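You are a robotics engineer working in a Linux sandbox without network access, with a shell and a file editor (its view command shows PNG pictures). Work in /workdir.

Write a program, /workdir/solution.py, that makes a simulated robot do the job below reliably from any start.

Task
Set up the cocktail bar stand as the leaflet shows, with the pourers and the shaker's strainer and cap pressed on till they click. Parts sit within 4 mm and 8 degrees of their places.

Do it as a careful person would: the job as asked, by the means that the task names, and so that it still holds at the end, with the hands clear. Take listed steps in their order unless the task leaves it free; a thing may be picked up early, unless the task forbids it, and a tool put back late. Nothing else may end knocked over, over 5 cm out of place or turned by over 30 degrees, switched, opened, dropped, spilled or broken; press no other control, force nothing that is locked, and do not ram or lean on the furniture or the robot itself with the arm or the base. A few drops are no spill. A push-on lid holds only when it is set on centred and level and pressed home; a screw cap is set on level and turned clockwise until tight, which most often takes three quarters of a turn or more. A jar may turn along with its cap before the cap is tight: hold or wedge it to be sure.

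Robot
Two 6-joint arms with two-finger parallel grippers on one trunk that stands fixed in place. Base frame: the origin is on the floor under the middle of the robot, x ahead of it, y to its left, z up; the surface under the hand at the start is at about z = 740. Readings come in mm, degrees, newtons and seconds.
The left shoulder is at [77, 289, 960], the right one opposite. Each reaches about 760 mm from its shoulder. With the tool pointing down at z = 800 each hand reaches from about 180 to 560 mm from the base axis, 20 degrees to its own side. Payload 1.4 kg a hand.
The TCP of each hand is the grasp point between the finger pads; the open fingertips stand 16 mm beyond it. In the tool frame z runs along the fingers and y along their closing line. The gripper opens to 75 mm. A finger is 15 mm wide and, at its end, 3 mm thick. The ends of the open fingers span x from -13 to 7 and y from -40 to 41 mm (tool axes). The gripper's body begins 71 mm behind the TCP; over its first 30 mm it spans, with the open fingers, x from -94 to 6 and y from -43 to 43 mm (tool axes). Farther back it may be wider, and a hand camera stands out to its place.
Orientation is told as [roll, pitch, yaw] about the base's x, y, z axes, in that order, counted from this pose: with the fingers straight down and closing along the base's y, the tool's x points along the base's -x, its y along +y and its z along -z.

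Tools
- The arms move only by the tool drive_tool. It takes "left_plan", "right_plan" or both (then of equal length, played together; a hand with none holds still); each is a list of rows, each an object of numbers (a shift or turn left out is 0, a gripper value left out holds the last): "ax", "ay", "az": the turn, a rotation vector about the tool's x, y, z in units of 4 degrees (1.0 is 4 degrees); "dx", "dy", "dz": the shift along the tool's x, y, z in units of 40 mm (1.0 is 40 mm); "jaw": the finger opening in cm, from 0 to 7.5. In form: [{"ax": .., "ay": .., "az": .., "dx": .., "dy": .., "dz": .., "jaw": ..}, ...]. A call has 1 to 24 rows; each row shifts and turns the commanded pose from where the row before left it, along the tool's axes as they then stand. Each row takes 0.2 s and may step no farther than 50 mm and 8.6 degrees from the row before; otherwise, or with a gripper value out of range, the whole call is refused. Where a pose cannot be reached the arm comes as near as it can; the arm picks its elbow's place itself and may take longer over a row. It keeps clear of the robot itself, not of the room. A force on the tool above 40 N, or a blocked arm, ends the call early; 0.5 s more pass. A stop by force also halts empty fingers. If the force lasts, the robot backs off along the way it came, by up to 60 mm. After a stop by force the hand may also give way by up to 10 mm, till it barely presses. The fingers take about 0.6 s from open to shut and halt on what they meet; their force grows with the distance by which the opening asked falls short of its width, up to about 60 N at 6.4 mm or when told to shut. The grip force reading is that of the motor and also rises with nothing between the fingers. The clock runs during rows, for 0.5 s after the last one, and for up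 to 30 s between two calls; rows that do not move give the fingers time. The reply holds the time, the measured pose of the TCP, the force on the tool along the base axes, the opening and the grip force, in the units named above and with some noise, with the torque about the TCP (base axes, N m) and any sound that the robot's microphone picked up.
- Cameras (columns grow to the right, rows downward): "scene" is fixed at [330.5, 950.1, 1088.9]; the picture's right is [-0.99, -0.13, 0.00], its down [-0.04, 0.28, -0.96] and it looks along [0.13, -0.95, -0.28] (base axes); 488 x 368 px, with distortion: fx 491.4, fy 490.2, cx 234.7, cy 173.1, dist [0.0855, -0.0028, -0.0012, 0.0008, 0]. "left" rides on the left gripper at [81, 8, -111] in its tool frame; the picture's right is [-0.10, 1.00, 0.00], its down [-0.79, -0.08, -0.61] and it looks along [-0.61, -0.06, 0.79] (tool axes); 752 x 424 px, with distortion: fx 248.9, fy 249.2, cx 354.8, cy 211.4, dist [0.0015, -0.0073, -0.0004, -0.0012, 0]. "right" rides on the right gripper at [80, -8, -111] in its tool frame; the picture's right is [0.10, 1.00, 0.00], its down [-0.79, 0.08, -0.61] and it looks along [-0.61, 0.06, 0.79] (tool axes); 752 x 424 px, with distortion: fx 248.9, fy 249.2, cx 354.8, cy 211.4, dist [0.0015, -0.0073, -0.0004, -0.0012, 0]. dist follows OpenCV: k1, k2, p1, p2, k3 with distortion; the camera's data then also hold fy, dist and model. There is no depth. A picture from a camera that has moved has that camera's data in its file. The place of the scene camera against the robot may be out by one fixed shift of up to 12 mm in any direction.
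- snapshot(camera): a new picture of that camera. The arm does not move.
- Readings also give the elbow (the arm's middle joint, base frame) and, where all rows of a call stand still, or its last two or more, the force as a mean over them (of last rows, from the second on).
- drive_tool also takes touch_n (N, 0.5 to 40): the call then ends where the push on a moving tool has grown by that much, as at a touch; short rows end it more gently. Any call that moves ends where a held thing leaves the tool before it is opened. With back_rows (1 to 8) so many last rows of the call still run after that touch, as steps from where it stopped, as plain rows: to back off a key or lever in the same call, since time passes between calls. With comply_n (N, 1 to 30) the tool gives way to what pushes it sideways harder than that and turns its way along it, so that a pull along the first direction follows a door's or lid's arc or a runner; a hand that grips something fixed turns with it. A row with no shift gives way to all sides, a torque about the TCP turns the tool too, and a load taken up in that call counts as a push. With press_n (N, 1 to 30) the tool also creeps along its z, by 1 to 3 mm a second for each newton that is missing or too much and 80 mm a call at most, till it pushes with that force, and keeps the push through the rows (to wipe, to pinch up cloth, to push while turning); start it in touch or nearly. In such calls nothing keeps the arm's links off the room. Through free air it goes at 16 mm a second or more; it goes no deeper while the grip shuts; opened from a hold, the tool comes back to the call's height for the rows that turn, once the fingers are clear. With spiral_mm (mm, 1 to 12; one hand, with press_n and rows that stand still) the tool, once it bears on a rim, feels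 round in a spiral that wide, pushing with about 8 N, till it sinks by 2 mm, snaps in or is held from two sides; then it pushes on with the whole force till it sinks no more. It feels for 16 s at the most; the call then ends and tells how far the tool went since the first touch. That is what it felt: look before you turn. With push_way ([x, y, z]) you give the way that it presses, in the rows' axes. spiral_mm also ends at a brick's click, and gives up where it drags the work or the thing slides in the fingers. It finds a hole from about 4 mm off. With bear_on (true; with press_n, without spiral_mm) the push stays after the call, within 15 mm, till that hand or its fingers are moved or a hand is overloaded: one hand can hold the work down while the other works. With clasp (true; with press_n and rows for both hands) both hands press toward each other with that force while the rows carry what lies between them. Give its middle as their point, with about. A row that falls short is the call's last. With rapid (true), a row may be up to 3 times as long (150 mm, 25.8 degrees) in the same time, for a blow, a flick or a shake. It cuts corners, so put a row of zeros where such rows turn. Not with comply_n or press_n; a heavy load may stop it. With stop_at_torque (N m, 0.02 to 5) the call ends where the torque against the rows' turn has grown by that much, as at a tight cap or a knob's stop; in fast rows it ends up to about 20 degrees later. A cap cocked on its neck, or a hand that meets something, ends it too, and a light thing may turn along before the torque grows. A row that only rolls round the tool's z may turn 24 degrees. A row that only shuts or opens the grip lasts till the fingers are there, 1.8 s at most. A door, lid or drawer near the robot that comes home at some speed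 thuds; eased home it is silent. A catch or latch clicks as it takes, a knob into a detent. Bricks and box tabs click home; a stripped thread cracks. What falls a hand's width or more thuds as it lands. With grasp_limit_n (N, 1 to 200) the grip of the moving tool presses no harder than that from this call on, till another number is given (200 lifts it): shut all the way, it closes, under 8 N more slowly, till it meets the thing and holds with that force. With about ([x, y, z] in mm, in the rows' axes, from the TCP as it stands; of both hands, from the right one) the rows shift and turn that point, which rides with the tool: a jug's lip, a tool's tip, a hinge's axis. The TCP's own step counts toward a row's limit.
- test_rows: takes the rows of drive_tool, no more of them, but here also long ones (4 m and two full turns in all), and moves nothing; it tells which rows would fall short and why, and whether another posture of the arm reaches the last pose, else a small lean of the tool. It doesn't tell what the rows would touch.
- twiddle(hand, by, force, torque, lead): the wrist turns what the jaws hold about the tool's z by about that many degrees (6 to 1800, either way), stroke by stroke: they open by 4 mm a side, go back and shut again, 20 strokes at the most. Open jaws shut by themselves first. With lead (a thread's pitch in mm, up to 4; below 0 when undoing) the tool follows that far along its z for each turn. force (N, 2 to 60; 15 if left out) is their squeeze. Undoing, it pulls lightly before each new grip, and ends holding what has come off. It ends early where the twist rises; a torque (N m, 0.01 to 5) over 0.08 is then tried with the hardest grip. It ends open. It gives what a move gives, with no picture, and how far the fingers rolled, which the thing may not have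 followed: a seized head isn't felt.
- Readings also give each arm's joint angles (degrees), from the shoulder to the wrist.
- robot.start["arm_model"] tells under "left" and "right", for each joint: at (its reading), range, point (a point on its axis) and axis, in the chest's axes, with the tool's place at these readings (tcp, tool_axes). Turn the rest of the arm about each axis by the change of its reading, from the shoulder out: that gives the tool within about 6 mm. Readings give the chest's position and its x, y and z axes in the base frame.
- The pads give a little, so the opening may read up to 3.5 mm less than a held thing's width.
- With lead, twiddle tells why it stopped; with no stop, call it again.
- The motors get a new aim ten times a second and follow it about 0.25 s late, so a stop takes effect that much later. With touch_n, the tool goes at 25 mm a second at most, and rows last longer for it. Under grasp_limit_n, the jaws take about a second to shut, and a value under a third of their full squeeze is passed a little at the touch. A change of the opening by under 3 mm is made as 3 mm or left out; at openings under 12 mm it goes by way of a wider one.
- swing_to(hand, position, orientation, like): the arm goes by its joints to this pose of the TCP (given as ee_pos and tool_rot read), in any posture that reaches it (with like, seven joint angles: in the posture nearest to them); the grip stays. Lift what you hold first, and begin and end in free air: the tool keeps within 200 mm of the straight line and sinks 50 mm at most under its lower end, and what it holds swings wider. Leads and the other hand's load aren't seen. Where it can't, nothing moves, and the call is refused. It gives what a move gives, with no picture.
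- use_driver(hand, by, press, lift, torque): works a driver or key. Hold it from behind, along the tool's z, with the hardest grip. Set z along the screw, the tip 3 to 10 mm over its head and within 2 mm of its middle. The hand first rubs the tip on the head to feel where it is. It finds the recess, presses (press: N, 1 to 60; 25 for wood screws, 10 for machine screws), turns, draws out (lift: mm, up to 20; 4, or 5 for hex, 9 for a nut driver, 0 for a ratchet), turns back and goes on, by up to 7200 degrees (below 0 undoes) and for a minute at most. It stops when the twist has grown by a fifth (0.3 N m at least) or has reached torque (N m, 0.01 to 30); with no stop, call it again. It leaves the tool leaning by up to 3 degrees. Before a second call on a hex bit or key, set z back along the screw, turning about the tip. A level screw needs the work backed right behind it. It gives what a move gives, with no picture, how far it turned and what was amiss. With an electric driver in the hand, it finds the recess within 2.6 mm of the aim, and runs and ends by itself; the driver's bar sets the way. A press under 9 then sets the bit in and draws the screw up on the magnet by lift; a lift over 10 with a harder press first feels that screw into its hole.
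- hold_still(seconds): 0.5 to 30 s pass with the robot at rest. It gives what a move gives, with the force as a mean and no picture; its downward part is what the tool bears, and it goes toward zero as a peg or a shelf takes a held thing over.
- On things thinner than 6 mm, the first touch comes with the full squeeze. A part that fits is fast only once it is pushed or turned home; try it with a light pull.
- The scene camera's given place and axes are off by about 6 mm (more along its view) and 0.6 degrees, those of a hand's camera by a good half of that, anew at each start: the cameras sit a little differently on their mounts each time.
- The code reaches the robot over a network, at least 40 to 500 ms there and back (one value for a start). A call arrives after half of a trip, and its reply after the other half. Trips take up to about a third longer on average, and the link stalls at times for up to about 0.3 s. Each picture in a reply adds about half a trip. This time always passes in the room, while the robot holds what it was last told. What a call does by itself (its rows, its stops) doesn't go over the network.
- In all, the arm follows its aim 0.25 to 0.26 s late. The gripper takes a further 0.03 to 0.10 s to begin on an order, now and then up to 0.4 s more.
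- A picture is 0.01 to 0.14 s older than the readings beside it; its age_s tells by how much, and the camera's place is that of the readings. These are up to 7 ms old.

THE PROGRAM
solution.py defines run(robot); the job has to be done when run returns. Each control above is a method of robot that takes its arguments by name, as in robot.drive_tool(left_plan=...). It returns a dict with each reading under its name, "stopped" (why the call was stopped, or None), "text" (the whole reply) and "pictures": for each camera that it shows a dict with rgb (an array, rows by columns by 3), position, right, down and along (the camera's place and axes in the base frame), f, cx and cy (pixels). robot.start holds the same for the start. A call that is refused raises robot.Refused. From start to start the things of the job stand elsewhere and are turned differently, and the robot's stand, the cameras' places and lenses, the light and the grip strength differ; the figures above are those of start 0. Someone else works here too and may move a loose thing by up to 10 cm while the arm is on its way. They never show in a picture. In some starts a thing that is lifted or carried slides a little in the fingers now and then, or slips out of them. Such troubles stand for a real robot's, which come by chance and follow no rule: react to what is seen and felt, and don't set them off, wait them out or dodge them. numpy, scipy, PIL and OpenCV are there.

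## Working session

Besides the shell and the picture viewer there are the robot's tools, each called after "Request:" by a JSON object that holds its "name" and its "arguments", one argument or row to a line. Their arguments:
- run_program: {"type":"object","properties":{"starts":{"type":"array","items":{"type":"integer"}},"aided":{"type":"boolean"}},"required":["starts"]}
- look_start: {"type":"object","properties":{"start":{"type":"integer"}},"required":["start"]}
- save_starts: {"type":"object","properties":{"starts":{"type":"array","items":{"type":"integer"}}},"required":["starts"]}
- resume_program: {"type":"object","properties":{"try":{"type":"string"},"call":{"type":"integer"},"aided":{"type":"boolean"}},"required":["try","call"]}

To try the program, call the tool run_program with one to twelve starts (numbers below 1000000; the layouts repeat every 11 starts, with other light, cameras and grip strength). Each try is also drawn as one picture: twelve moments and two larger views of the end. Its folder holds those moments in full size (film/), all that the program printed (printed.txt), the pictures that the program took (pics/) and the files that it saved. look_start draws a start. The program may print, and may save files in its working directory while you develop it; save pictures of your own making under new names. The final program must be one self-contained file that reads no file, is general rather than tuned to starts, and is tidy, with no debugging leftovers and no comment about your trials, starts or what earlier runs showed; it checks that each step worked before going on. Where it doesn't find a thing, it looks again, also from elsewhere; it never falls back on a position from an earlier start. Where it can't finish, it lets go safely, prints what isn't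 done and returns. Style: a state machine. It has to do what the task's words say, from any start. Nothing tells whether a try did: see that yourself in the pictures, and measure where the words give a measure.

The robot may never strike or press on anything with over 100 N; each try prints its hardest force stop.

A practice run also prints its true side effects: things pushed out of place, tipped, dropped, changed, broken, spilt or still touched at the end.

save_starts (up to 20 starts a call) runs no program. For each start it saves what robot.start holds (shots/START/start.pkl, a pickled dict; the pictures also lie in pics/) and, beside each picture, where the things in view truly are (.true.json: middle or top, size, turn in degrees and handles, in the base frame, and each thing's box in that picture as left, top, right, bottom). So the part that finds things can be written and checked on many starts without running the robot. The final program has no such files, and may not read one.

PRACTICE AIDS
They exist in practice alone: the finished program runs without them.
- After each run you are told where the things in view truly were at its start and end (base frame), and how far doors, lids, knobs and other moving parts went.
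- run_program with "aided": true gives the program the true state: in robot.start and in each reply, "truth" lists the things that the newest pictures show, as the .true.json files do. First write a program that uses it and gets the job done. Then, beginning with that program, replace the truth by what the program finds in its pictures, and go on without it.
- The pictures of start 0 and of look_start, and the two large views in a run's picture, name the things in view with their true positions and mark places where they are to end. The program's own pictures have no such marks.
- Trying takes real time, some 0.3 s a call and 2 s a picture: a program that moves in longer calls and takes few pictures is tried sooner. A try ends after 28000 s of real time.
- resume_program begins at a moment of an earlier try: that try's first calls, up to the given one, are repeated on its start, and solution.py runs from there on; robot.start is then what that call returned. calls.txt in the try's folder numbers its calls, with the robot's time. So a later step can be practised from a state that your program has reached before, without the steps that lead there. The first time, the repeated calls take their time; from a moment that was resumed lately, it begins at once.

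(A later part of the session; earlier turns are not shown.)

```bash
cd /workdir; ls; ls dev dev/src; wc -l dev/src/*.py; cat dev/src/a_kin.py dev/src/b_shapes.py dev/src/c_view.py
```

```text
dev
pics
runs
shots
solution.py
start0
v
dev:
__pycache__
ba.py
ba_007_start4.pkl
build.py
cal.pkl
crop.py
du.py
dv.py
e1.py
e2.py
e3.py
e4.py
e5.py
e6.py
ed.py
fitarm.py
fitstand.py
harness.py
kin0.py
lib0.py
lib1.py
lib2.py
m.py
mkcal.py
mock.py
mont.py
ov.py
pk.py
pl.py
pool.py
pool2.py
sn.py
sol.py
src
src_bak1
st_007_start4.pkl
sw.py
t.py
tr.py
truecam.py
use.sh
x1.py
x10.py
x2.py
x3.py
x4.py
x5.py
x6.py
x7.py
x8.py
x9.py

dev/src:
a_kin.py
b_shapes.py
c_view.py
d_calib.py
e_find.py
f_move.py
g_room.py
h_plan.py
i_world.py
j_handle.py
k_job.py
l_machine.py
   117 dev/src/a_kin.py
   286 dev/src/b_shapes.py
   163 dev/src/c_view.py
   164 dev/src/d_calib.py
   182 dev/src/e_find.py
   207 dev/src/f_move.py
    65 dev/src/g_room.py
   138 dev/src/h_plan.py
   196 dev/src/i_world.py
   104 dev/src/j_handle.py
   125 dev/src/k_job.py
   362 dev/src/l_machine.py
  2109 total
import contextlib
import copy

import cv2
import numpy as np
from scipy.spatial import ConvexHull
from scipy.spatial.transform import Rotation

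cv2.setNumThreads(1)
RNG = np.random.default_rng(0)
UP = np.array([0., 0., 1.])

# ---------------------------------------------------------------- the arms' geometry (mm, radians)

SIGN = {'left': 1, 'right': -1}
UPPER_ARM, FOREARM, FOREARM_BEND, WRIST = 264., 252.26, np.radians(13.76), 74.
WRIST_TO_TCP = np.array([44., 0., 166.3])
JOINT_LOW = np.radians([-148, -88, 2, -88, -88, -118])
JOINT_HIGH = np.radians([148, 118, 175, 88, 88, 118])
FINGERS_DOWN = np.diag([-1., 1., -1.])


def unit(v):
    return v / np.maximum(np.linalg.norm(v, axis=-1, keepdims=True), 1e-9)


def norm(v):
    return np.linalg.norm(v, axis=-1)


def dot(a, b):
    return (a * b).sum(-1)


def wrap(angle):
    return (angle + np.pi) % (2 * np.pi) - np.pi


def heading(angle):
    return np.stack([np.cos(angle), np.sin(angle), 0 * angle], -1)


def turn(vector):
    return Rotation.from_rotvec(vector).as_matrix()


def turn_of(matrix):
    return Rotation.from_matrix(matrix).as_rotvec()


def apply(matrices, vectors):
    return np.einsum('...ij,...j->...i', matrices, vectors)


def tool_axes(yaw, lean):
    """The tool closing level, its fingers leaning from straight down toward the heading `yaw`."""
    ahead, lean = heading(np.asarray(yaw, float)), np.asarray(lean, float)[..., None]
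    z = np.sin(lean) * ahead - np.cos(lean) * UP
    y = np.cross(UP, ahead) + 0 * z
    return np.stack([np.cross(y, z), y, z], -1)


def arm_base(side):
    return np.array([60., 300. * SIGN[side], 960.])


def forward(side, q):
    """TCP, tool axes and the places of elbow, forearm end and wrist motor for joint angles q[..., 6]."""
    out = heading(q[..., 0])
    across = np.cross(UP, out)
    a = np.moveaxis(q, -1, 0)[..., None]

    def way(pitch):
        return np.sin(pitch) * out + np.cos(pitch) * UP

    pitch = a[1] + a[2] + a[3]
    elbow = arm_base(side) + 20 * out + UPPER_ARM * way(a[1])
    forearm = elbow + FOREARM * way(a[1] + a[2] - FOREARM_BEND)
    wrist = forearm + WRIST * way(pitch)
    z = np.cos(a[4]) * way(pitch) + np.sin(a[4]) * across
    y = np.cos(a[5]) * (np.cos(a[4]) * across - np.sin(a[4]) * way(pitch)) + np.sin(a[5]) * way(pitch - np.pi / 2)
    axes = np.stack([np.cross(y, z), y, z], -1)
    return wrist + axes @ WRIST_TO_TCP, axes, np.stack([elbow, forearm, wrist + 65 * way(pitch - np.pi / 2)], -2)


def inverse(side, tcp, axes):
    """Joint angles for tool poses; NaN where they are out of reach."""
    wrist = tcp - axes @ WRIST_TO_TCP - arm_base(side)
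    azimuth = np.arctan2(wrist[..., 1], wrist[..., 0])
    out = heading(azimuth)
    across = np.cross(UP, out)
    y, z = axes[..., 1], axes[..., 2]
    swing = np.arcsin(np.clip(dot(z, across), -1, 1))
    pitch = np.arctan2(dot(z, out), z[..., 2]) % (2 * np.pi)
    r = dot(wrist, out) - 20 - WRIST * np.sin(pitch)
    h = wrist[..., 2] - WRIST * np.cos(pitch)
    cos = (r * r + h * h - UPPER_ARM ** 2 - FOREARM ** 2) / (2 * UPPER_ARM * FOREARM)
    bend = np.arccos(np.where(np.abs(cos) <= 1, cos, np.nan))
    shoulder = np.arctan2(r, h) - np.arctan2(FOREARM * np.sin(bend), UPPER_ARM + FOREARM * cos)
    s, c = np.sin(pitch)[..., None], np.cos(pitch)[..., None]
    level = np.cos(swing)[..., None] * across - np.sin(swing)[..., None] * (s * out + c * UP)
    roll = np.arctan2(dot(y, s * UP - c * out), dot(y, level))
    elbow = bend + FOREARM_BEND
    return np.stack([azimuth, shoulder, elbow, pitch - shoulder - elbow, swing, roll], -1)


def joint_room(q):
    """Degrees to the nearest joint limit or to the stretched elbow; negative when out of reach."""
    room = np.minimum(q - JOINT_LOW, JOINT_HIGH - q).min(-1)
    return np.degrees(np.nan_to_num(np.minimum(room, q[..., 2] - FOREARM_BEND - .2), nan=-1.))


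def gravity_torque(side, q):
    """Rough torque of the arm's own weight on each joint, N m."""
    tcp, axes, links = forward(side, q[..., None, :] + 1e-4 * np.eye(7, 6))
    height = 1.1 * links[..., 0, 2] + .95 * links[..., 1, 2] + 1.2 * (tcp + axes @ [-38., 0., -120.])[..., 2]
    return 9.81e-3 * (height[..., 6:] - height[..., :6]) / 1e-4


# ---------------------------------------------------------------- the things (mm)

TABLE = 740.


class Board:
    """A wooden block with round holes; its origin is the middle of its top, x to its back."""

    def __init__(self, size, holes, rings=()):
        self.half, self.thickness, self.holes, self.rings = np.array(size[:2]) / 2, size[2], holes, rings
        self.origin, self.axes, self.reach = np.zeros(3), np.eye(3), norm(np.r_[self.half, self.thickness])

    @property
    def middle(self):
        return self.origin

    def put(self, x, y, yaw, floor=TABLE):
        self.origin, self.axes = np.array([x, y, floor + self.thickness]), turn(yaw * UP)
        return self

    def local(self, points):
        return (points - self.origin) @ self.axes

    def hole(self, name):
        return self.origin + self.axes @ [*self.holes[name][:2], 0.]

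    def distance(self, points):
        outside = np.abs(self.local(points) + [0, 0, self.thickness / 2]) - [*self.half, self.thickness / 2]
        return norm(np.maximum(outside, 0)) + np.minimum(outside.max(-1), 0)

    def edges(self, eye):
        """Points on the edges that can be seen from `eye`, and the edges' directions."""
        points, ways = [], []
        for u, v, radius in (*self.holes.values(), *self.rings):
            out = heading(np.linspace(0, 2 * np.pi, int(8 + 1.3 * radius), endpoint=False))
            points.append([u, v, 0] + radius * out)
            ways.append(np.cross(UP, out))
        for k, sign in ((0, 1), (0, -1), (1, 1), (1, -1)):
            way = np.eye(3)[1 - k]
            line = sign * self.half[k] * np.eye(3)[k] + np.arange(5 - self.half[1 - k], self.half[1 - k], 10)[:, None] * way
            facing = sign * self.local(eye)[k] > self.half[k] + 20
            for drop in (0, self.thickness)[:1 + facing]:
                points.append(line - drop * UP)
                ways.append(way + 0 * line)
        return self.origin + np.vstack(points) @ self.axes.T, np.vstack(ways) @ self.axes.T


PICK_HOLES = {f'pick {k + 1}': (-39.8, 136.7 - 34.17 * k, 2.25) for k in range(4)}
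STAND_SIZE = (150, 320, 30)
STAND_HOLES = {'orange': (36, 122.8, 20.45), 'green': (36, 58.6, 20.45), 'red': (36, -5.6, 20.45),
               'muddler': (38, -59.8, 12.2), 'tin': (34, -119.8, 24.5), 'jar': (-38, -23.5, 24.5),
               'jigger': (-42, -125.8, 16.6), 'stirrer': (-39.8, -77.9, 3.), **PICK_HOLES}
COLLAR_WIDTH, COLLAR_HEIGHT = 3.15, 2.
STAND_RINGS = [(u, v, radius + COLLAR_WIDTH) for u, v, radius in STAND_HOLES.values() if radius < 5]
RACK_SIZE = (92, 240, 24)
RACK_HOLES = dict(enumerate([(25.5, -80, 12.2), (25.5, -13.5, 3.), (25.5, 95.5, 2.25), (25.5, 48, 2.25), (-26, -56, 2.25),
                             (-26, -100, 2.25), (-26, 95.5, 5.7), (-26, 43.5, 5.7), (-26, -8, 5.7)]))
LEAFLET_SIZE, LEAFLET_LEAN = (300, 420, 20), np.radians(28)

# A finger in tool axes: its back edge (x, z), and its thickness at the front face (z, y).
FINGER_FRONT = 6.
FINGER_BACK = np.array([(-5, 16), (-8.5, 12), (-14, 6), (-19, 0), (-26, -8), (-32.5, -16), (-40, -23), (-85, -71)])
FINGER_THICKNESS = np.array([(16, 2.5), (8, 4), (0, 5.4), (-10, 7.1), (-22, 11.8), (-48, 22.5), (-56, 25), (-71, 25)])


def finger_back(z):
    return np.interp(-z, -FINGER_BACK[:, 1], FINGER_BACK[:, 0])


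def finger_thickness(z):
    return np.interp(-z, -FINGER_THICKNESS[:, 0], FINGER_THICKNESS[:, 1])


def finger_edges(opening):
    """The open fingers' outline as the hand's camera sees it, in tool axes."""
    points, ways = [], []
    for sign in (1, -1):
        gap = opening / 2
        low, high = np.arange(14., -22, -2), np.arange(14., -46, -2)
        lines = [np.c_[finger_back(low), sign * (gap + .05 * np.maximum(-low, 0)), low],
                 np.c_[FINGER_FRONT + 0 * high, sign * (gap + finger_thickness(high)), high]]
        lines += [np.array([[FINGER_FRONT, sign * (gap + y), 16.] for y in np.linspace(.9, 1.6, 8)]),
                  np.array([[x, sign * gap, 16.] for x in (4, 2, 0, -2, -4)])]
        points += lines
        ways += [unit(np.gradient(line, axis=0)) for line in lines]
    return np.vstack(points), np.vstack(ways)


def hand_outline(opening):
    """Convex pieces of the hand (corners in tool axes) that hide the room from its camera."""
    pieces = [np.array([(x, y, z) for x in (8, -94) for y in (-44, 44) for z in (-64, -110)], float)]
    for sign in (1, -1):
        for heights in ((16, 0, -16), (-16, -40, -71)):
            pieces.append(np.array([(x, sign * (opening / 2 + y), z) for z in heights
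                                    for x in (FINGER_FRONT, finger_back(z)) for y in (0, finger_thickness(z))]))
        pieces.append(np.array([(x, sign * (opening / 2 + y), z) for x in (8, -40) for y in (-36, 27) for z in (-56, -71)]))
    return pieces


def behind_hand(opening, eye, points, margin=.6):
    """Which of the points the hand hides from `eye`, all in tool axes."""
    hidden = np.zeros(len(points), bool)
    for piece in hand_outline(opening):
        faces = ConvexHull(piece).equations
        start, end = faces[:, :3] @ eye + faces[:, 3] - margin, points @ faces[:, :3].T + faces[:, 3] - margin
        crossing = start / (start - end + 1e-9)
        enter, leave = np.where(start > 0, crossing, 0).max(1), np.where(end > 0, crossing, 1).min(1)
        hidden |= (enter < leave) & ~((start > 0) & (end > 0)).any(1)
    return hidden


def hand_balls(opening):
    """Balls (x, y, z, radius) in tool axes that fill the fingers, the gripper's body and the camera."""
    balls = []
    for z in (14.7, 9, 3, -4, -12, -22, -34, -47, -60):
        radius = finger_thickness(z) / 2
        count = int((FINGER_FRONT - finger_back(z)) / max(6, 2 * radius)) + 2
        balls += [(x, sign * (opening / 2 + radius), z, radius) for sign in (1, -1)
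                  for x in np.linspace(FINGER_FRONT - radius, finger_back(z) + radius, count)]
    balls += [(-94, sign * (opening / 2 + 10), -66, 12) for sign in (1, -1)]
    balls += [(x, y, -82, 17) for x in (-8, -44, -80) for y in (-30, 0, 30)]
    balls += [(-44, 0, z, 32) for z in (-115, -145, -175)] + [(x, 0, -121, 10) for x in range(0, 71, 14)]
    balls += [(88, y, -120.5, 14) for y in (-7, 7)]
    return np.array(balls, float)


def arc(height, radius, half_length, half_width, first, last):
    """Profile points (height, radius) on an ellipse, by angle from its bottom."""
    angles = np.radians(np.linspace(first, last, int(abs(last - first) / 7.5) + 1))
    return list(zip(height - half_length * np.cos(angles), radius + half_width * np.sin(angles)))


class Shape:
    """A turned part: its profile as (height, radius) from the foot up, and the circles that show on it."""

    def __init__(self, profile, rings=()):
        self.profile, self.rings = np.array(profile, float), rings
        self.length, self.radius = self.profile.max(0)
        steps = np.diff(self.profile, axis=0)
        counts = np.ceil(norm(steps) / 2).astype(int)
        self.samples = np.vstack([start + step * (np.arange(n)[:, None] + .5) / n
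                                  for start, step, n in zip(self.profile, steps, counts)])
        self.slopes = np.repeat(unit(steps), counts, axis=0)

    def radius_at(self, height):
        return np.interp(height, *self.profile.T)


class Body:
    """A shape with its foot at `foot`, standing along `axis` and facing `front`."""

    def __init__(self, shape, foot, axis=UP, front=(-1., .01, .01)):
        self.shape, self.foot, self.axis = shape, np.array(foot, float), np.array(axis, float)
        side = unit(np.cross(self.axis, front))
        self.front = np.cross(side, self.axis)
        self.axes = np.column_stack([self.front, side, self.axis])
        self.middle, self.reach = self.at(shape.length / 2), np.hypot(shape.length / 2, shape.radius)

    def at(self, height):
        return self.foot + np.asarray(height, float)[..., None] * self.axis

    def moved(self, rotation=np.eye(3), shift=0., pivot=0.):
        return Body(self.shape, rotation @ (self.foot - pivot) + pivot + shift, rotation @ self.axis, rotation @ self.front)

    def twisted(self, twist, pivot):
        return self.moved(turn(twist[:3]), twist[3:], pivot)

    def seen_from(self, tcp, axes):
        """The same body, told in a tool's frame."""
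        return self.moved(axes.T, -tcp, tcp)

    def carried(self, tcp, axes):
        """A body that is told in a tool's frame, as it is in the room."""
        return self.moved(axes, tcp)

    def balls(self):
        """Small balls (x, y, z, radius) that line the surface."""
        balls = []
        for height in np.linspace(2, self.shape.length - 2, int(self.shape.length / 14) + 2):
            radius = max(self.shape.radius_at(height + np.array([-4, 0, 4])).max() - 2, 0)
            out = heading(np.linspace(0, 2 * np.pi, int(radius / 2.5) + (4 if radius > 1 else 1), endpoint=False))
            balls.append(np.c_[self.at(height) + radius * out @ self.axes.T, 2 + 0 * out[:, 0]])
        return np.vstack(balls)

    def distance(self, points):
        height = (points - self.foot) @ self.axis
        out = norm(points - self.at(height))
        inner = height.clip(0, self.shape.length)
        sideways, endways = out - self.shape.radius_at(inner), np.abs(height - self.shape.length / 2) - self.shape.length / 2
        return np.hypot(sideways.clip(0), endways.clip(0)) + np.maximum(sideways, endways).clip(None, 0)

    def edges(self, eye):
        """Points on the outline seen from `eye` and on the rings, with the edges' directions."""
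        level = (eye - self.foot) @ self.axis
        toward = eye - self.at(level)
        away, toward = norm(toward), unit(toward)
        side = np.cross(self.axis, toward)
        (height, radius), (rise, flare) = self.shape.samples.T, self.shape.slopes.T
        cos = (radius - flare / np.maximum(rise, 1e-6) * (height - level)) / max(away, 1e-6)
        rim = np.abs(cos) < 1
        points, ways = [], []
        for sign in (1, -1):
            out = cos[rim, None] * toward + sign * np.sqrt(1 - cos[rim, None] ** 2) * side
            points.append(self.at(height[rim]) + radius[rim, None] * out)
            ways.append(unit(np.cross(rise[rim, None] * out - flare[rim, None] * self.axis, points[-1] - eye)))
        for height, radius in self.shape.rings:
            angle = np.linspace(0, 2 * np.pi, int(8 + 2.5 * radius), endpoint=False)[:, None]
            out = np.cos(angle) * toward + np.sin(angle) * side
            points.append(self.at(height) + radius * out)
            ways.append(np.cross(self.axis, out))
        points, ways = np.vstack(points), np.vstack(ways)
        seen = ~hidden_by([self], eye, points, -.25)
        return points[seen], ways[seen]


def hidden_by(solids, eye, points, margin=.7):
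    """Which of the points lie behind one of the solids."""
    hidden = np.zeros(len(points), bool)
    way = unit(eye - points)
    for solid in solids:
        middle, reach, limit = solid.middle, solid.reach + 1, -1. if isinstance(solid, Board) else margin
        nearest = dot(middle - points, way)
        near = ~hidden & (nearest > -reach) & (norm(points + nearest[:, None] * way - middle) < reach)
        if near.any():
            first = np.maximum(nearest[near] - reach, 0)[:, None]
            steps = first + (nearest[near, None] + reach - first) * np.linspace(.1, 1, 40) ** 1.5
            hidden[near] = solid.distance(points[near, None] + steps[..., None] * way[near, None]).min(1) < limit
    return hidden


BOTTLE = Shape([(0, 20), *arc(54, 0, 22, 20, 90, 150), (75, 8.9), (78, 8.7), (88, 8.7), (89, 9.5), (94, 9.5), (95, 8.8)],
               [(0, 20), (95, 5.8), (94.3, 9.4)])
LABEL_HEIGHTS, LABEL_REACH = (25, 28, 36, 49), np.radians(72)
JAR = Shape([(0, 24), (54, 24), (56, 23), (67, 23), (68, 22)], [(0, 24), (56, 23), (67.5, 22.7)])
JIGGER = Shape([(0, 16), (18, 16.3), (50, 21)], [(0, 16), (50, 20.7)])
TIN = Shape([(0, 24), (100, 27.3)], [(0, 24), (100, 26.5)])
STRAINER = Shape([(0, 30.5), *arc(10, 10, 20, 20.5, 90, 165), (31, 14), (45, 14)], [(0, 30.5), (45, 14)])
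CAP = Shape([(0, 18), (20, 17), (24, 14.5)], [(0, 18), (24, 14.5)])
POURER = Shape([(0, 5), (12, 5.7), (12.1, 10), (23, 10), (28, 2.5), (45, 2)], [(0, 5), (12, 5.7), (12.1, 10), (23, 10), (45, 2)])
MUDDLER = Shape([(0, 12), (25, 12), (50, 8), (80, 7.2), (100, 8.6), (125, 11), (132, 11), (138, 9.5), (142, 6.5)],
                [(0, 12), (142, 6.5)])
STIRRER = Shape([(0, 1), (2, 2.5), (133, 2.5), *arc(141, 0, 8, 8, 22.5, 180)])
PICK = Shape([(0, .2), (6, 1.6), (69.5, 1.6), *arc(80, 0, 10.5, 7, 15, 180)])

# Colours as the two contrasts with the table's colour (see View.contrast), and their spreads.
COLOURS = {'red': (1.2, .27, .4, .25), 'orange': (.75, .65, .22, .22), 'green': (-.85, 0, .35, .3),
           'brass': (.2, .62, .15, .18), 'olive': (-.35, .42, .2, .2), 'walnut': (.45, .36, .14, .14),
           'steel': (-.18, -.26, .09, .14), 'paper': (-.2, -.35, .1, .15), 'pine': (-.04, .16, .06, .08),
           'label': (-.15, -.15, .1, .15)}


class Kind:
    """A kind of part: its shape, the heights on it that show its colour, and the score of a sure find."""

    def __init__(self, name, shape, colour, heights, sure, count=1, floor=TABLE, lies=False, rim=0):
        self.name, self.shape, self.colour, self.heights, self.sure = name, shape, colour, heights, sure
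        self.count, self.floor, self.lies, self.rim = count, floor, lies, rim

    def standing(self, x, y):
        return Body(self.shape, [x, y, self.floor])

    def lying(self, x, y, yaw):
        """On its side on the table, its middle over (x, y) and its top toward the heading `yaw`."""
        height, radius = self.shape.profile.T
        slopes = np.linspace(-.3, .3, 61)
        lifts = (radius + slopes[:, None] * (.45 * self.shape.length - height)).max(1)
        slope = slopes[lifts.argmin()]
        axis = unit(heading(np.float64(yaw)) + slope * UP)
        middle = [x, y, TABLE + lifts.min() + slope * .05 * self.shape.length]
        return Body(self.shape, middle - axis * self.shape.length / 2, axis)


RACK_FLOOR = 744.
KINDS = {kind.name: kind for kind in (
    *(Kind(colour, BOTTLE, colour, (20, 62, 82), .25) for colour in ('orange', 'green', 'red')),
    Kind('jar', JAR, 'brass', (58, 68), .3),
    Kind('tin', TIN, 'steel', (100,), .25, rim=27),
    Kind('strainer', STRAINER, 'steel', (30, 45), .22, rim=14),
    Kind('jigger', JIGGER, 'steel', (50,), .28, rim=20.5),
    Kind('cap', CAP, 'steel', (24,), .25, rim=14.5),
    Kind('muddler', MUDDLER, 'walnut', (45, 90, 132), .25, floor=RACK_FLOOR),
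    Kind('stirrer', STIRRER, 'steel', (141,), .2, floor=RACK_FLOOR),
    Kind('pick', PICK, 'olive', (79,), .14, count=4, floor=RACK_FLOOR),
    Kind('pourer', POURER, 'brass', (18,), .14, count=3, lies=True))}


# ---------------------------------------------------------------- pictures and edge fitting

EDGE_NOISE = .7
HUES = np.array([[1 / 3, 1 / 3, 1 / 3], [1.6, -1.6, 0], [.5, .5, -1]]).T


def sample(image, pixels):
    flat = pixels.reshape(-1, 2).astype(np.float32)
    padded = np.pad(flat, ((0, -len(flat) % 256), (0, 0))).reshape(-1, 256, 2)
    values = cv2.remap(image, padded, None, cv2.INTER_LINEAR)
    return values.reshape(padded.shape[0] * 256, -1)[:len(flat)].reshape(*pixels.shape[:-1], -1)


def edge_field(contrast, faint=.035):
    """Edge strength, from 0 to 1, times (cos, sin) of twice the gradient's angle."""
    light = 8 * (cv2.blur(contrast[..., 0], (7, 7))[..., None] + .3)
    gx, gy = cv2.Sobel(contrast, -1, 1, 0) / light, cv2.Sobel(contrast, -1, 0, 1) / light
    field = np.dstack([(gx * gx - gy * gy).sum(2), 2 * (gx * gy).sum(2)])
    return field / (norm(field)[..., None] + faint ** 2)


class View:
    """A picture of a hand's camera, with the best estimate of where the camera was."""

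    def __init__(self, picture, side, joints, opening):
        self.rgb = np.ascontiguousarray(picture['rgb'][..., :3])
        self.focal = np.array([picture['f'], picture.get('fy', picture['f'])])
        self.centre = np.array([picture['cx'], picture['cy']])
        self.lens = np.array(picture.get('dist', np.zeros(5)))
        self.side, self.joints, self.opening = side, joints, opening
        self.eye = self.axes = self.free = self.wood = None
        self.cache = {}

    def like(self, rgb):
        """Another picture of the same camera, with nothing masked."""
        other = copy.copy(self)
        other.rgb, other.free, other.cache = rgb, np.ones_like(self.free), {}
        return other

    def pixels(self, local):
        xy = local[..., :2] / np.maximum(local[..., 2:], 1.)
        x, y = xy[..., 0], xy[..., 1]
        r2 = np.minimum(x * x + y * y, 4.)
        k1, k2, p1, p2, k3 = self.lens
        gain = 1 + r2 * (k1 + r2 * (k2 + r2 * k3))
        return self.centre + self.focal * np.stack([x * gain + 2 * p1 * x * y + p2 * (r2 + 2 * x * x),
                                                    y * gain + 2 * p2 * x * y + p1 * (r2 + 2 * y * y)], -1)

    def project(self, points):
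        return self.pixels((points - self.eye) @ self.axes)

    def mask_hand(self, mount_place, mount_axes):
        free = np.zeros(self.rgb.shape[:2], np.uint8)
        free[1:-1, 1:-1] = 1
        for piece in hand_outline(self.opening):
            corners = self.pixels((piece - mount_place) @ mount_axes)
            cv2.fillConvexPoly(free, cv2.convexHull(corners.round().astype(np.int32)), 0)
        self.free = cv2.erode(free, np.ones((7, 7), np.uint8))

    def shows(self, points):
        column, row = np.moveaxis(self.project(points).round(), -1, 0)
        height, width = self.free.shape
        inside = self.free[row.clip(0, height - 1).astype(int), column.clip(0, width - 1).astype(int)] > 0
        return inside & (unit(points - self.eye) @ self.axes[:, 2] > .4)

    def learn_wood(self):
        """The table's colour in this picture; all other colours are told against it."""
        grid = np.mgrid[200:700:20, -500:560:20, TABLE:TABLE + 1].reshape(3, -1).T
        seen = self.shows(grid)
        colours = (sample(self.rgb, self.project(grid[seen])) if seen.sum() > 30 else self.rgb[::8, ::8].reshape(-1, 3)) + 1.
        colours = colours[colours.sum(1) >= np.percentile(colours.sum(1), 35)]
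        self.wood = np.median(colours, 0)

    def contrast(self):
        """Brightness, and the two ways in which a colour can differ from the table's, weighted for edges."""
        if 'contrast' not in self.cache:
            self.cache['contrast'] = cv2.GaussianBlur(cv2.transform(self.rgb.astype(np.float32), HUES.T / self.wood), (0, 0), .6)
        return self.cache['contrast']

    def likeness(self, colour):
        """How much each pixel looks like one of the COLOURS, from 0 to 1."""
        if colour not in self.cache:
            image = self.contrast()
            hue = image[..., 1:] / (image[..., :1] + .1)
            *centre, wide, high = COLOURS[colour]
            match = np.exp(-.5 * (((hue - np.float32(centre)) / np.float32([wide, high])) ** 2).sum(2))
            self.cache[colour] = cv2.GaussianBlur(match / (match + .25) * 1.25 * self.free, (0, 0), 1.2)
        return self.cache[colour]

    def edge_field(self, blur):
        if 'field' not in self.cache:
            self.cache['field'] = edge_field(self.contrast()) * self.free[..., None]
        if blur not in self.cache:
            self.cache[blur] = cv2.GaussianBlur(self.cache['field'], (0, 0), blur)
        return self.cache[blur]

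    def normals(self, points, ways):
        along = unit(self.project(points + .05 * ways) - self.project(points))
        return along[..., ::-1] * [1, -1]

    def motion(self, points, pivot):
        """How the points' pixels move with a turn about `pivot` and a shift of what they lie on."""
        shift = np.stack([self.project(points + .01 * step) - self.project(points) for step in np.eye(3)], -1) / .01
        return np.concatenate([np.cross((points - pivot)[:, None], shift), shift], -1)


def doubled(normals):
    x, y = normals[..., 0], normals[..., 1]
    return np.stack([x * x - y * y, 2 * x * y], -1)


def search_edges(view, points, ways, pivot, spread, blurs):
    """The turn and shift, drawn from the covariance `spread`, that best lays the edges on the picture's."""
    pixels, motion = view.project(points), view.motion(points, pivot)
    wanted = doubled(view.normals(points, ways))
    mean, now = np.zeros(6), spread
    for k, blur in enumerate(blurs):
        twists = RNG.multivariate_normal(mean, now, 400 if k else 1200, method='eigh')
        moved = pixels + (twists @ motion.reshape(-1, 6).T).reshape(len(twists), -1, 2)
        score = np.einsum('tpc,pc->t', sample(view.edge_field(blur), moved), wanted)
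        best = twists[np.argsort(-score)[:12]]
        mean = best[:4].mean(0)
        now = np.cov(best.T) + spread * .1 ** (1 + .5 * k)
    return mean


def refine_edges(view, points, ways, pivot, spread, start, widths=(1.6, 1.1, .8, .6, .5, .5)):
    """Fit edges to a fraction of a pixel. Gives the twist, what the picture tells of it, and the share found."""
    normals = view.normals(points, ways)
    slope = np.einsum('pc,pck->pk', normals, view.motion(points, pivot))
    offsets = np.arange(-6, 6.1, .5)
    lines = sample(view.contrast(), view.project(points)[:, None] + offsets[:, None] * normals[:, None])
    strength = norm(lines[:, 2:] - lines[:, :-2]) / (lines[..., 0].mean(1, keepdims=True) + .3)
    before, here, after = strength[:, :-2], strength[:, 1:-1], strength[:, 2:]
    places = offsets[2:-2] + .25 * (before - after) / np.minimum(before - 2 * here + after, -1e-6)
    peaks = np.where((here > before) & (here >= after), here ** 2 / (here ** 2 + .04 ** 2), 0)
    prior, twist = np.linalg.inv(spread), np.zeros(6)
    for width in widths:
        pull = peaks / (1 + ((places - (slope @ twist)[:, None]) / width) ** 2) ** 2
        nearest = pull.argmax(1)[:, None]
        weight, target = np.take_along_axis(pull, nearest, 1), np.take_along_axis(places, nearest, 1)
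        weighted = slope * weight / (EDGE_NOISE * width / widths[-1]) ** 2
        information = weighted.T @ slope
        twist = np.linalg.solve(information + prior, (weighted.T @ target)[:, 0] - prior @ start)
    return twist, information, float(weight.mean())


def fit_edges(view, edges, pivot, spread, blurs=(), rounds=2):
    """Fit a rigid thing. `edges(rotation, shift)` gives its visible edges after that move about `pivot`."""
    twist, information, found = np.zeros(6), np.zeros((6, 6)), 0.
    stages = [blurs[:3], blurs[3:]] if len(blurs) > 3 else [blurs] * bool(blurs)
    for k, stage in enumerate(stages + [None] * rounds):
        points, ways = edges(turn(twist[:3]), twist[3:])
        if len(points) < 8:
            return np.zeros(6), np.zeros((6, 6)), 0.
        if stage:
            step = search_edges(view, points, ways, pivot + twist[3:], spread * .1 ** k, stage)
        else:
            step, information, found = refine_edges(view, points, ways, pivot + twist[3:], spread, twist)
        twist = np.r_[turn_of(turn(step[:3]) @ turn(twist[:3])), twist[3:] + step[3:]]
    return twist, information, found
```

```bash
cd /workdir; cat dev/src/d_calib.py dev/src/e_find.py
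```

```text
# ---------------------------------------------------------------- where the hands truly are

def camera_mount(start, side):
    """The camera's place and axes in the tool's frame, as the robot tells them."""
    picture = start['pictures'][side]
    tool = read_axes(start[f'{side}_tool_rot'])
    return tool.T @ (np.array(picture['position']) - start[f'{side}_ee_pos']), tool.T @ picture_axes(picture)


def read_axes(roll_pitch_yaw):
    return Rotation.from_euler('xyz', roll_pitch_yaw, degrees=True).as_matrix() @ FINGERS_DOWN


def picture_axes(picture):
    return Rotation.from_matrix(np.array([picture['right'], picture['down'], picture['along']]).T).as_matrix()


class Calibration:
    """Each joint's offset and the stand's place, fitted to all sightings of the stand."""

    # Per arm: six joint offsets, the hand's twist and the base's tilt; then the hand's and the base's shift.
    PRIOR = np.r_[np.radians([0, -.2, .65, 0, 0, 0, 0, -.65, 0, 0, -.4, 0]), .8, 0, -.9, 0, 0, 0]
    SPREAD = np.r_[np.radians([1., .5, .6, 2., 2., 2.5, .2, .2, .2, .3, .3, .01]), .8, .8, 1., 8, 5, 3]
    FIRST = {'left': 3, 'right': 21}
    SAG = np.radians([0, .04, 0, .55, .3, 0])
    WIND_UP = np.array([.5, .1, .07, .1, .04, .09])
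    PLAY = np.radians([.08, .06, .06, .1, .12, .12])

    def __init__(self, start, stand):
        self.stand = stand
        self.told_mount = {side: camera_mount(start, side) for side in SIGN}
        self.mount = dict(self.told_mount)
        self.prior = np.r_[500., 0., 0., self.PRIOR, self.PRIOR]
        self.spread = np.r_[30., 30., .03, self.SPREAD, self.SPREAD]
        self.state, self.covariance = self.prior.copy(), np.diag(self.spread ** 2)
        self.sightings = {side: [] for side in SIGN}

    def flexed(self, side, read, lag=0.):
        """The read angles with what gravity and the motors' pull (command less reading) add to them."""
        return read + self.SAG * gravity_torque(side, read) - np.clip(self.WIND_UP * lag, -.004, .004)

    def errors(self, side, state=None):
        """Joint offsets, the hand's turn and shift, and the base's turn and shift."""
        values = (self.state if state is None else state)[self.FIRST[side]:]
        return values[:6], turn(values[6:9]), values[12:15], turn(values[9:12]), values[15:18]

    def tool(self, side, flexed, state=None):
        offsets, twist, hand_shift, tilt, base_shift = self.errors(side, state)
        tcp, axes, _ = forward(side, flexed + offsets)
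        return (tcp + axes @ hand_shift - arm_base(side)) @ tilt.T + arm_base(side) + base_shift, tilt @ axes @ twist

    def joints_for(self, side, tcp, axes):
        """The readings at which the tool truly has this pose."""
        offsets, twist, hand_shift, tilt, base_shift = self.errors(side)
        axes = tilt.T @ axes @ twist.T
        tcp = (tcp - base_shift - arm_base(side)) @ tilt + arm_base(side) - axes @ hand_shift
        flexed = inverse(side, tcp, axes) - offsets
        return 2 * flexed - self.flexed(side, flexed)

    def camera(self, side, flexed, state=None):
        tcp, axes = self.tool(side, flexed, state)
        return tcp + axes @ self.mount[side][0], axes @ self.mount[side][1]

    def pose_view(self, view):
        view.eye, view.axes = self.camera(view.side, view.joints)

    def fit_mount(self, views):
        """The open fingers, which stand still in all of a camera's pictures, show how the camera sits."""
        first = views[0]
        still = first.like(np.sort([view.rgb for view in views], axis=0)[len(views) * 2 // 3])
        still.eye, still.axes = self.told_mount[first.side]
        points, ways = finger_edges(first.opening)
        twist, _, found = fit_edges(still, lambda rotation, shift: ((points - still.eye) @ rotation.T + still.eye + shift,
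                                                                    ways @ rotation.T),
                                    still.eye, np.diag([.004] * 3 + [3.5] * 3) ** 2, (3, 2, 1.2))
        if found > .4:
            back = turn(-twist[:3])
            self.mount[first.side] = still.eye - back @ twist[3:], back @ still.axes
        return found > .4

    def misfit(self, side, joints, seen_place, seen_axes, state):
        """Turn and shift from the stand's modelled place to where each sighting puts it."""
        eye, axes = self.camera(side, joints, state)
        place = eye + np.einsum('nij,nj->ni', axes, seen_place)
        return np.c_[turn_of(axes @ seen_axes @ turn(-state[2] * UP)), place - [*state[:2], self.stand.origin[2]]]

    def linearise(self, side, *sighting):
        first, size = self.FIRST[side], len(self.state)
        misfit = self.misfit(side, *sighting, self.state)
        slope = np.zeros((len(misfit), 6, size))
        for k in (0, 1, 2, *range(first, first + len(self.PRIOR))):
            slope[..., k] = (self.misfit(side, *sighting, self.state + 1e-5 * np.eye(size)[k]) - misfit) / 1e-5
        play = slope[..., first:first + 6] * self.PLAY
        return misfit, slope, play @ play.transpose(0, 2, 1) + np.diag([.001] * 3 + [.3] * 3) ** 2

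    def doubt(self, view):
        """Covariance of the stand's place as this view will find it."""
        seen = view.axes.T @ (self.stand.origin - view.eye), view.axes.T @ self.stand.axes
        _, slope, play = self.linearise(view.side, view.joints[None], seen[0][None], seen[1][None])
        return slope[0] @ self.covariance @ slope[0].T + play[0]

    def add(self, view, twist, information):
        seen = view.axes.T @ (self.stand.origin + twist[3:] - view.eye), view.axes.T @ turn(twist[:3]) @ self.stand.axes
        self.sightings[view.side].append((view.joints, *seen, information))

    def update(self, rounds=2):
        for _ in range(rounds):
            normal, pull = np.diag(self.spread ** -2.), (self.prior - self.state) / self.spread ** 2
            for side, sightings in self.sightings.items():
                if sightings:
                    *sighting, information = map(np.array, zip(*sightings))
                    misfit, slope, play = self.linearise(side, *sighting)
                    weight = np.linalg.solve(np.eye(6) + information @ play, information)
                    weight /= np.sqrt(1 + np.einsum('ni,nij,nj->n', misfit, weight, misfit) / 12)[:, None, None]
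                    normal += np.einsum('nik,nil->kl', slope, weight @ slope)
                    pull -= np.einsum('nik,ni->k', weight @ slope, misfit)
            self.covariance = np.linalg.inv(normal)
            self.state = self.state + self.covariance @ pull
        self.stand.put(*self.state[:3])

    def guess_stand(self, views):
        """The stand is the dark oblong on the table."""
        grid = np.mgrid[200:800:5, -500:500:5, 0:1][..., 0].transpose(1, 2, 0) + [0, 0, TABLE + self.stand.thickness]
        total = sum(view.shows(grid) * np.clip(1 - (sample(view.rgb, view.project(grid)) / view.wood)[..., 1], -.1, .5)
                    for view in views)
        dark = (total / (1. + sum(view.shows(grid) for view in views))).astype(np.float32)
        patch = np.mgrid[-200:205:5, -200:205:5, 0:1][..., 0].transpose(1, 2, 0)
        best = -np.inf
        for yaw in np.radians(np.arange(-40, 41, 10)):
            outside = (np.abs(patch @ turn(yaw * UP))[..., :2] - self.stand.half).max(-1)
            kernel = (outside < 0) - .7 * ((outside > 5) & (outside < 35))
            score = cv2.filter2D(dark, -1, kernel.astype(np.float32))[25:-10, 20:-20]
            if score.max() > best:
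                best = score.max()
                self.prior[:3] = *grid[25:-10, 20:-20][np.unravel_index(score.argmax(), score.shape)][:2], yaw
        self.state[:3] = self.prior[:3]
        self.stand.put(*self.prior[:3])

    def fit_stand(self, view, riders=(), others=()):
        """Fit the stand together with the parts that ride on it; `others` only hide it. Gives what fit_edges gives."""
        group, pivot = [self.stand, *riders], self.stand.origin

        def edges(rotation, shift):
            eye, pieces = (view.eye - pivot - shift) @ rotation + pivot, []
            for solid in group:
                points, ways = solid.edges(eye)
                moved = (points - pivot) @ rotation.T + pivot + shift
                good = view.shows(moved) & (norm(points - eye) < 600)
                if solid is self.stand:
                    good &= unit(points - eye)[:, 2] < -.3
                good[good] = ~hidden_by([other for other in group if other is not solid], eye, points[good])
                good[good] = ~hidden_by(others, view.eye, moved[good])
                pieces.append((moved[good], ways[good] @ rotation.T))
            return map(np.vstack, zip(*pieces))

        points, _ = edges(np.eye(3), np.zeros(3))
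        if len(points) < 60:
            return np.zeros(6), np.zeros((6, 6)), 0.
        spread = 2 * self.doubt(view)
        motion = view.motion(points, pivot)
        slip = np.sqrt(((motion @ spread) * motion).sum() / len(points))
        return fit_edges(view, edges, pivot, spread, (7, 5, 4, 3, 2, 1.2) if slip > 8 else (3, 2, 1.2) if slip > 3 else (1.5, 1.2))


# ---------------------------------------------------------------- finding the parts

CELL = 3


def view_weight(view, points):
    return view.shows(points) * np.minimum(300 / norm(points - view.eye), 1.3) ** 2


def floor_grid(area):
    """Points over ((x0, x1), (y0, y1)); x grows with the column and y with the row."""
    return np.mgrid[area[0][0]:area[0][1]:CELL, area[1][0]:area[1][1]:CELL, 0:1][..., 0].T.astype(np.float32)


def overhead(views, grid, wanted):
    """Maps of the grid, averaged over the views. `wanted` holds (level, colour); without colour it is the edges."""
    totals, weights = dict.fromkeys(wanted, 0.), {level: .3 for level, _ in wanted}
    for view in views:
        for level in weights:
            points = grid + np.float32(level * UP)
            pixels, weight = view.project(points), np.float32(view_weight(view, points))[..., None]
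            weights[level] = weights[level] + weight
            for colour in {colour for at, colour in wanted if at == level}:
                image = sample(view.likeness(colour), pixels) if colour else edge_field(sample(view.contrast(), pixels))
                totals[level, colour] = totals[level, colour] + weight * image
        view.cache.clear()
    return {key: total / weights[key[0]] for key, total in totals.items()}


def match_outline(field, points, ways):
    """How well level edges, given about their origin, fit an overhead edge map at each cell."""
    reach = int(np.abs(points[:, :2]).max() / CELL) + 2
    kernel = np.zeros((2 * reach + 1, 2 * reach + 1, 2), np.float32)
    column, row = (points[:, :2] / CELL).round().astype(int).T + reach
    np.add.at(kernel, (row, column), -doubled(ways) / len(points))
    return sum(cv2.filter2D(cv2.GaussianBlur(field[..., k], (0, 0), .6), -1, kernel[..., k]) for k in (0, 1))


def best_cell(grid, score_at, settings):
    """The x, y and setting with the highest score."""
    scores = np.array([score_at(setting) for setting in settings])
    k, row, column = np.unravel_index(scores.argmax(), scores.shape)
    return *grid[row, column, :2], settings[k]


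def find_rack(views, stand):
    rack = Board(RACK_SIZE, RACK_HOLES)
    grid, level = floor_grid(((250, 800), (-700, 700))), TABLE + rack.thickness
    maps = overhead(views, grid, [(level, None), (level, 'pine')])
    pine = cv2.blur(maps[level, 'pine'], (25, 25)) * (stand.distance(grid + level * UP) > 35)
    points, ways = rack.edges(UP)
    rack.put(*best_cell(grid, lambda yaw: pine ** .5 * match_outline(maps[level, None], points @ turn(-yaw * UP),
                                                                     ways @ turn(-yaw * UP)), np.radians(np.arange(-60, 61, 1.5))))
    return rack


def find_leaflet(views, stand):
    """The leaflet leans back behind the stand; its foot is where the table ends and paper begins."""
    grid = floor_grid(((stand.origin[0] + 50, 1000), (-700, 700)))
    paper = overhead(views, grid, [(TABLE, 'paper')])[TABLE, 'paper']
    patch = floor_grid(((-240, 241), (-240, 241)))

    def score_at(yaw):
        back, left = np.moveaxis(patch @ turn(yaw * UP), -1, 0)[:2]
        inside = (back > 0) & (np.abs(left) < LEAFLET_SIZE[1] / 2)
        return cv2.filter2D(paper, -1, np.float32((2. * inside - 1) * (np.abs(back) < 20) * (np.abs(left) < 235)))

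    x, y, yaw = best_cell(grid, score_at, np.radians(np.arange(-30, 31, 2)))
    leaflet = Board(LEAFLET_SIZE, {})
    leaflet.axes = turn(yaw * UP) @ turn([0, LEAFLET_LEAN - np.pi / 2, 0])
    leaflet.origin = [x, y, TABLE] + leaflet.axes[:, 0] * leaflet.half[0]
    return leaflet


def find_bystanders(views, stand):
    """The low round things near the table's two ends, each as a drum that covers it."""
    drums = []
    for side in (-1, 1):
        grid = floor_grid(((300, 800), sorted(stand.origin[1] + side * np.array([380, 680]))))
        edges = overhead(views, grid, [(TABLE + 18, None)])[TABLE + 18, None]
        out = heading(np.linspace(0, 2 * np.pi, 160, endpoint=False))
        x, y, radius = best_cell(grid, lambda radius: match_outline(edges, radius * out, np.cross(UP, out)), np.arange(44, 66, 2))
        drums.append(Body(Shape([(0, radius + 3), (30, radius + 3)]), [x, y, TABLE]))
    return drums


def likely_spots(views, searches, area, solids):
    """For each (kind, lying) the places where the views agree on its colour and on its rim."""
    grid = floor_grid(area)
    levels = {(kind, lying): [round(z / 2) * 2 for z in (kind.lying(0, 0, 0) if lying else kind.standing(0, 0)).at(kind.heights)[:, 2]]
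              for kind, lying in searches}
    wanted = [(level, kind.colour) for kind, lying in searches for level in levels[kind, lying]]
    maps = overhead(views, grid, wanted + [(levels[kind, lying][-1], None) for kind, lying in searches if kind.rim and not lying])
    spots = {}
    for kind, lying in searches:
        colour = np.mean([maps[level, kind.colour] for level in levels[kind, lying]], axis=0)
        score = cv2.GaussianBlur(colour, (0, 0), .3 + kind.shape.radius / 10)
        if kind.rim and not lying:
            out = heading(np.linspace(0, 2 * np.pi, 90, endpoint=False))
            score = (.3 + score) * match_outline(maps[levels[kind, lying][-1], None], kind.rim * out, np.cross(UP, out))
        else:
            score = score - .8 * cv2.GaussianBlur(colour, (0, 0), 3 + kind.shape.radius / 2)
        for solid in solids:
            score *= solid.distance(grid + (levels[kind, lying][0] if kind.floor > TABLE else TABLE + 12) * UP) > 5
        peaks = (score == cv2.dilate(score, np.ones((9, 9)))) & (score > .02)
        spots[kind, lying] = grid[peaks][np.argsort(-score[peaks])[:5 + 2 * kind.count], :2]
    return spots


def find_parts(views, searches, area, solids):
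    """Candidates (score, kind, body), best first, from colour and outline in several views."""
    trials = []
    for (kind, lying), spots in likely_spots(views, searches, area, solids).items():
        for x, y in spots:
            if lying:
                bodies = [kind.lying(x, y, yaw) for yaw in np.radians(np.arange(0, 360, 15))]
                trials += [(kind, body.moved(np.eye(3), (body.middle - body.at(np.mean(kind.heights))) * [1, 1, 0], 0))
                           for body in bodies]
            else:
                trials.append((kind, kind.standing(x, y)))
    if not trials:
        return []
    shifts = np.mgrid[-8:8.1:2, -8:8.1:2, 0:1].reshape(3, -1).T
    closeness = np.array([view_weight(view, np.array([body.at(np.max(kind.heights)) for kind, body in trials]))
                          for view in views])
    closeness *= closeness >= np.sort(closeness, axis=0)[-min(6, len(views))]
    totals, weights = np.zeros((len(trials), len(shifts))), np.full(len(trials), .4)
    for view, close in zip(views, closeness):
        for k in np.flatnonzero(close):
            kind, body = trials[k]
            points, ways = body.edges(view.eye)
            seen = view.shows(points) & (points[:, 2] > TABLE + 25 * (kind.floor > TABLE and body.axis[2] > .5) - 5)
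            if seen.sum() > 10:
                weight = close[k] * seen.mean()
                pixels = view.project(points[seen]) + (view.project(body.middle + shifts) - view.project(body.middle))[:, None]
                outline = dot(sample(view.edge_field(1.5), pixels), doubled(view.normals(points[seen], ways[seen]))).mean(1)
                colour = sample(view.likeness(kind.colour), view.project(body.at(kind.heights) + shifts[:, None])).mean((1, 2))
                totals[k] += weight * outline.clip(0) * (.3 + colour)
                weights[k] += weight
        view.cache.clear()
    scores = totals / weights[:, None]
    return sorted(((score.max(), kind, body.moved(np.eye(3), shifts[score.argmax()], 0))
                   for score, (kind, body) in zip(scores, trials)), key=lambda found: -found[0])


def find_label(views, bottle, colour, solids):
    """The bottle, facing the way in which its glass is covered by the label."""
    angles = np.radians(np.arange(360))
    out = heading(angles) @ bottle.axes.T
    points = bottle.at(LABEL_HEIGHTS)[:, None] + bottle.shape.radius * out
    votes, weights = 0., .05
    for view in views:
        weight = view_weight(view, points) * (dot(out, unit(view.eye - points)) - .2).clip(0) ** 2
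        weight[weight > 0] *= ~hidden_by(solids, view.eye, points[weight > 0])
        light = sample(view.rgb, view.project(points)) / view.wood
        hue = (light @ HUES)[..., 1:] / (light.mean(-1, keepdims=True) + .1)
        glass, paper = np.array(COLOURS[colour][:2]), np.array(COLOURS['label'][:2])
        votes += (weight * np.tanh(6 * (.4 - (hue - paper) @ (glass - paper) / norm(glass - paper) ** 2))).sum(0)
        weights += weight.sum(0)
    cover = np.tanh((LABEL_REACH - np.abs(wrap(angles[:, None] - angles))) / .05)
    score = cover @ (votes / weights) + .02 * np.cos(angles[:, None] - angles) @ (1 / (1 + weights))
    return Body(bottle.shape, bottle.foot, bottle.axis, out[score.argmax()])


def fit_body(view, body, spread, pivot, hidden, blurs=(3, 2, 1.2)):
    """Fit a part's outline in one view. Gives the body, what the view tells of its pose, and the share found."""
    def edges(rotation, shift):
        points, ways = body.moved(rotation, shift, pivot).edges(view.eye)
        good = view.shows(points)
        good[good] = ~hidden(points[good])
        return points[good], ways[good]

    twist, information, found = fit_edges(view, edges, pivot, spread, blurs)
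    return body.twisted(twist, pivot), information, found


def spread_along(axes, turns, shifts):
    """A covariance of turn and shift, from their sizes along the columns of `axes`."""
    both = np.kron(np.eye(2), axes)
    return both @ np.diag(np.r_[turns, shifts] ** 2) @ both.T
```

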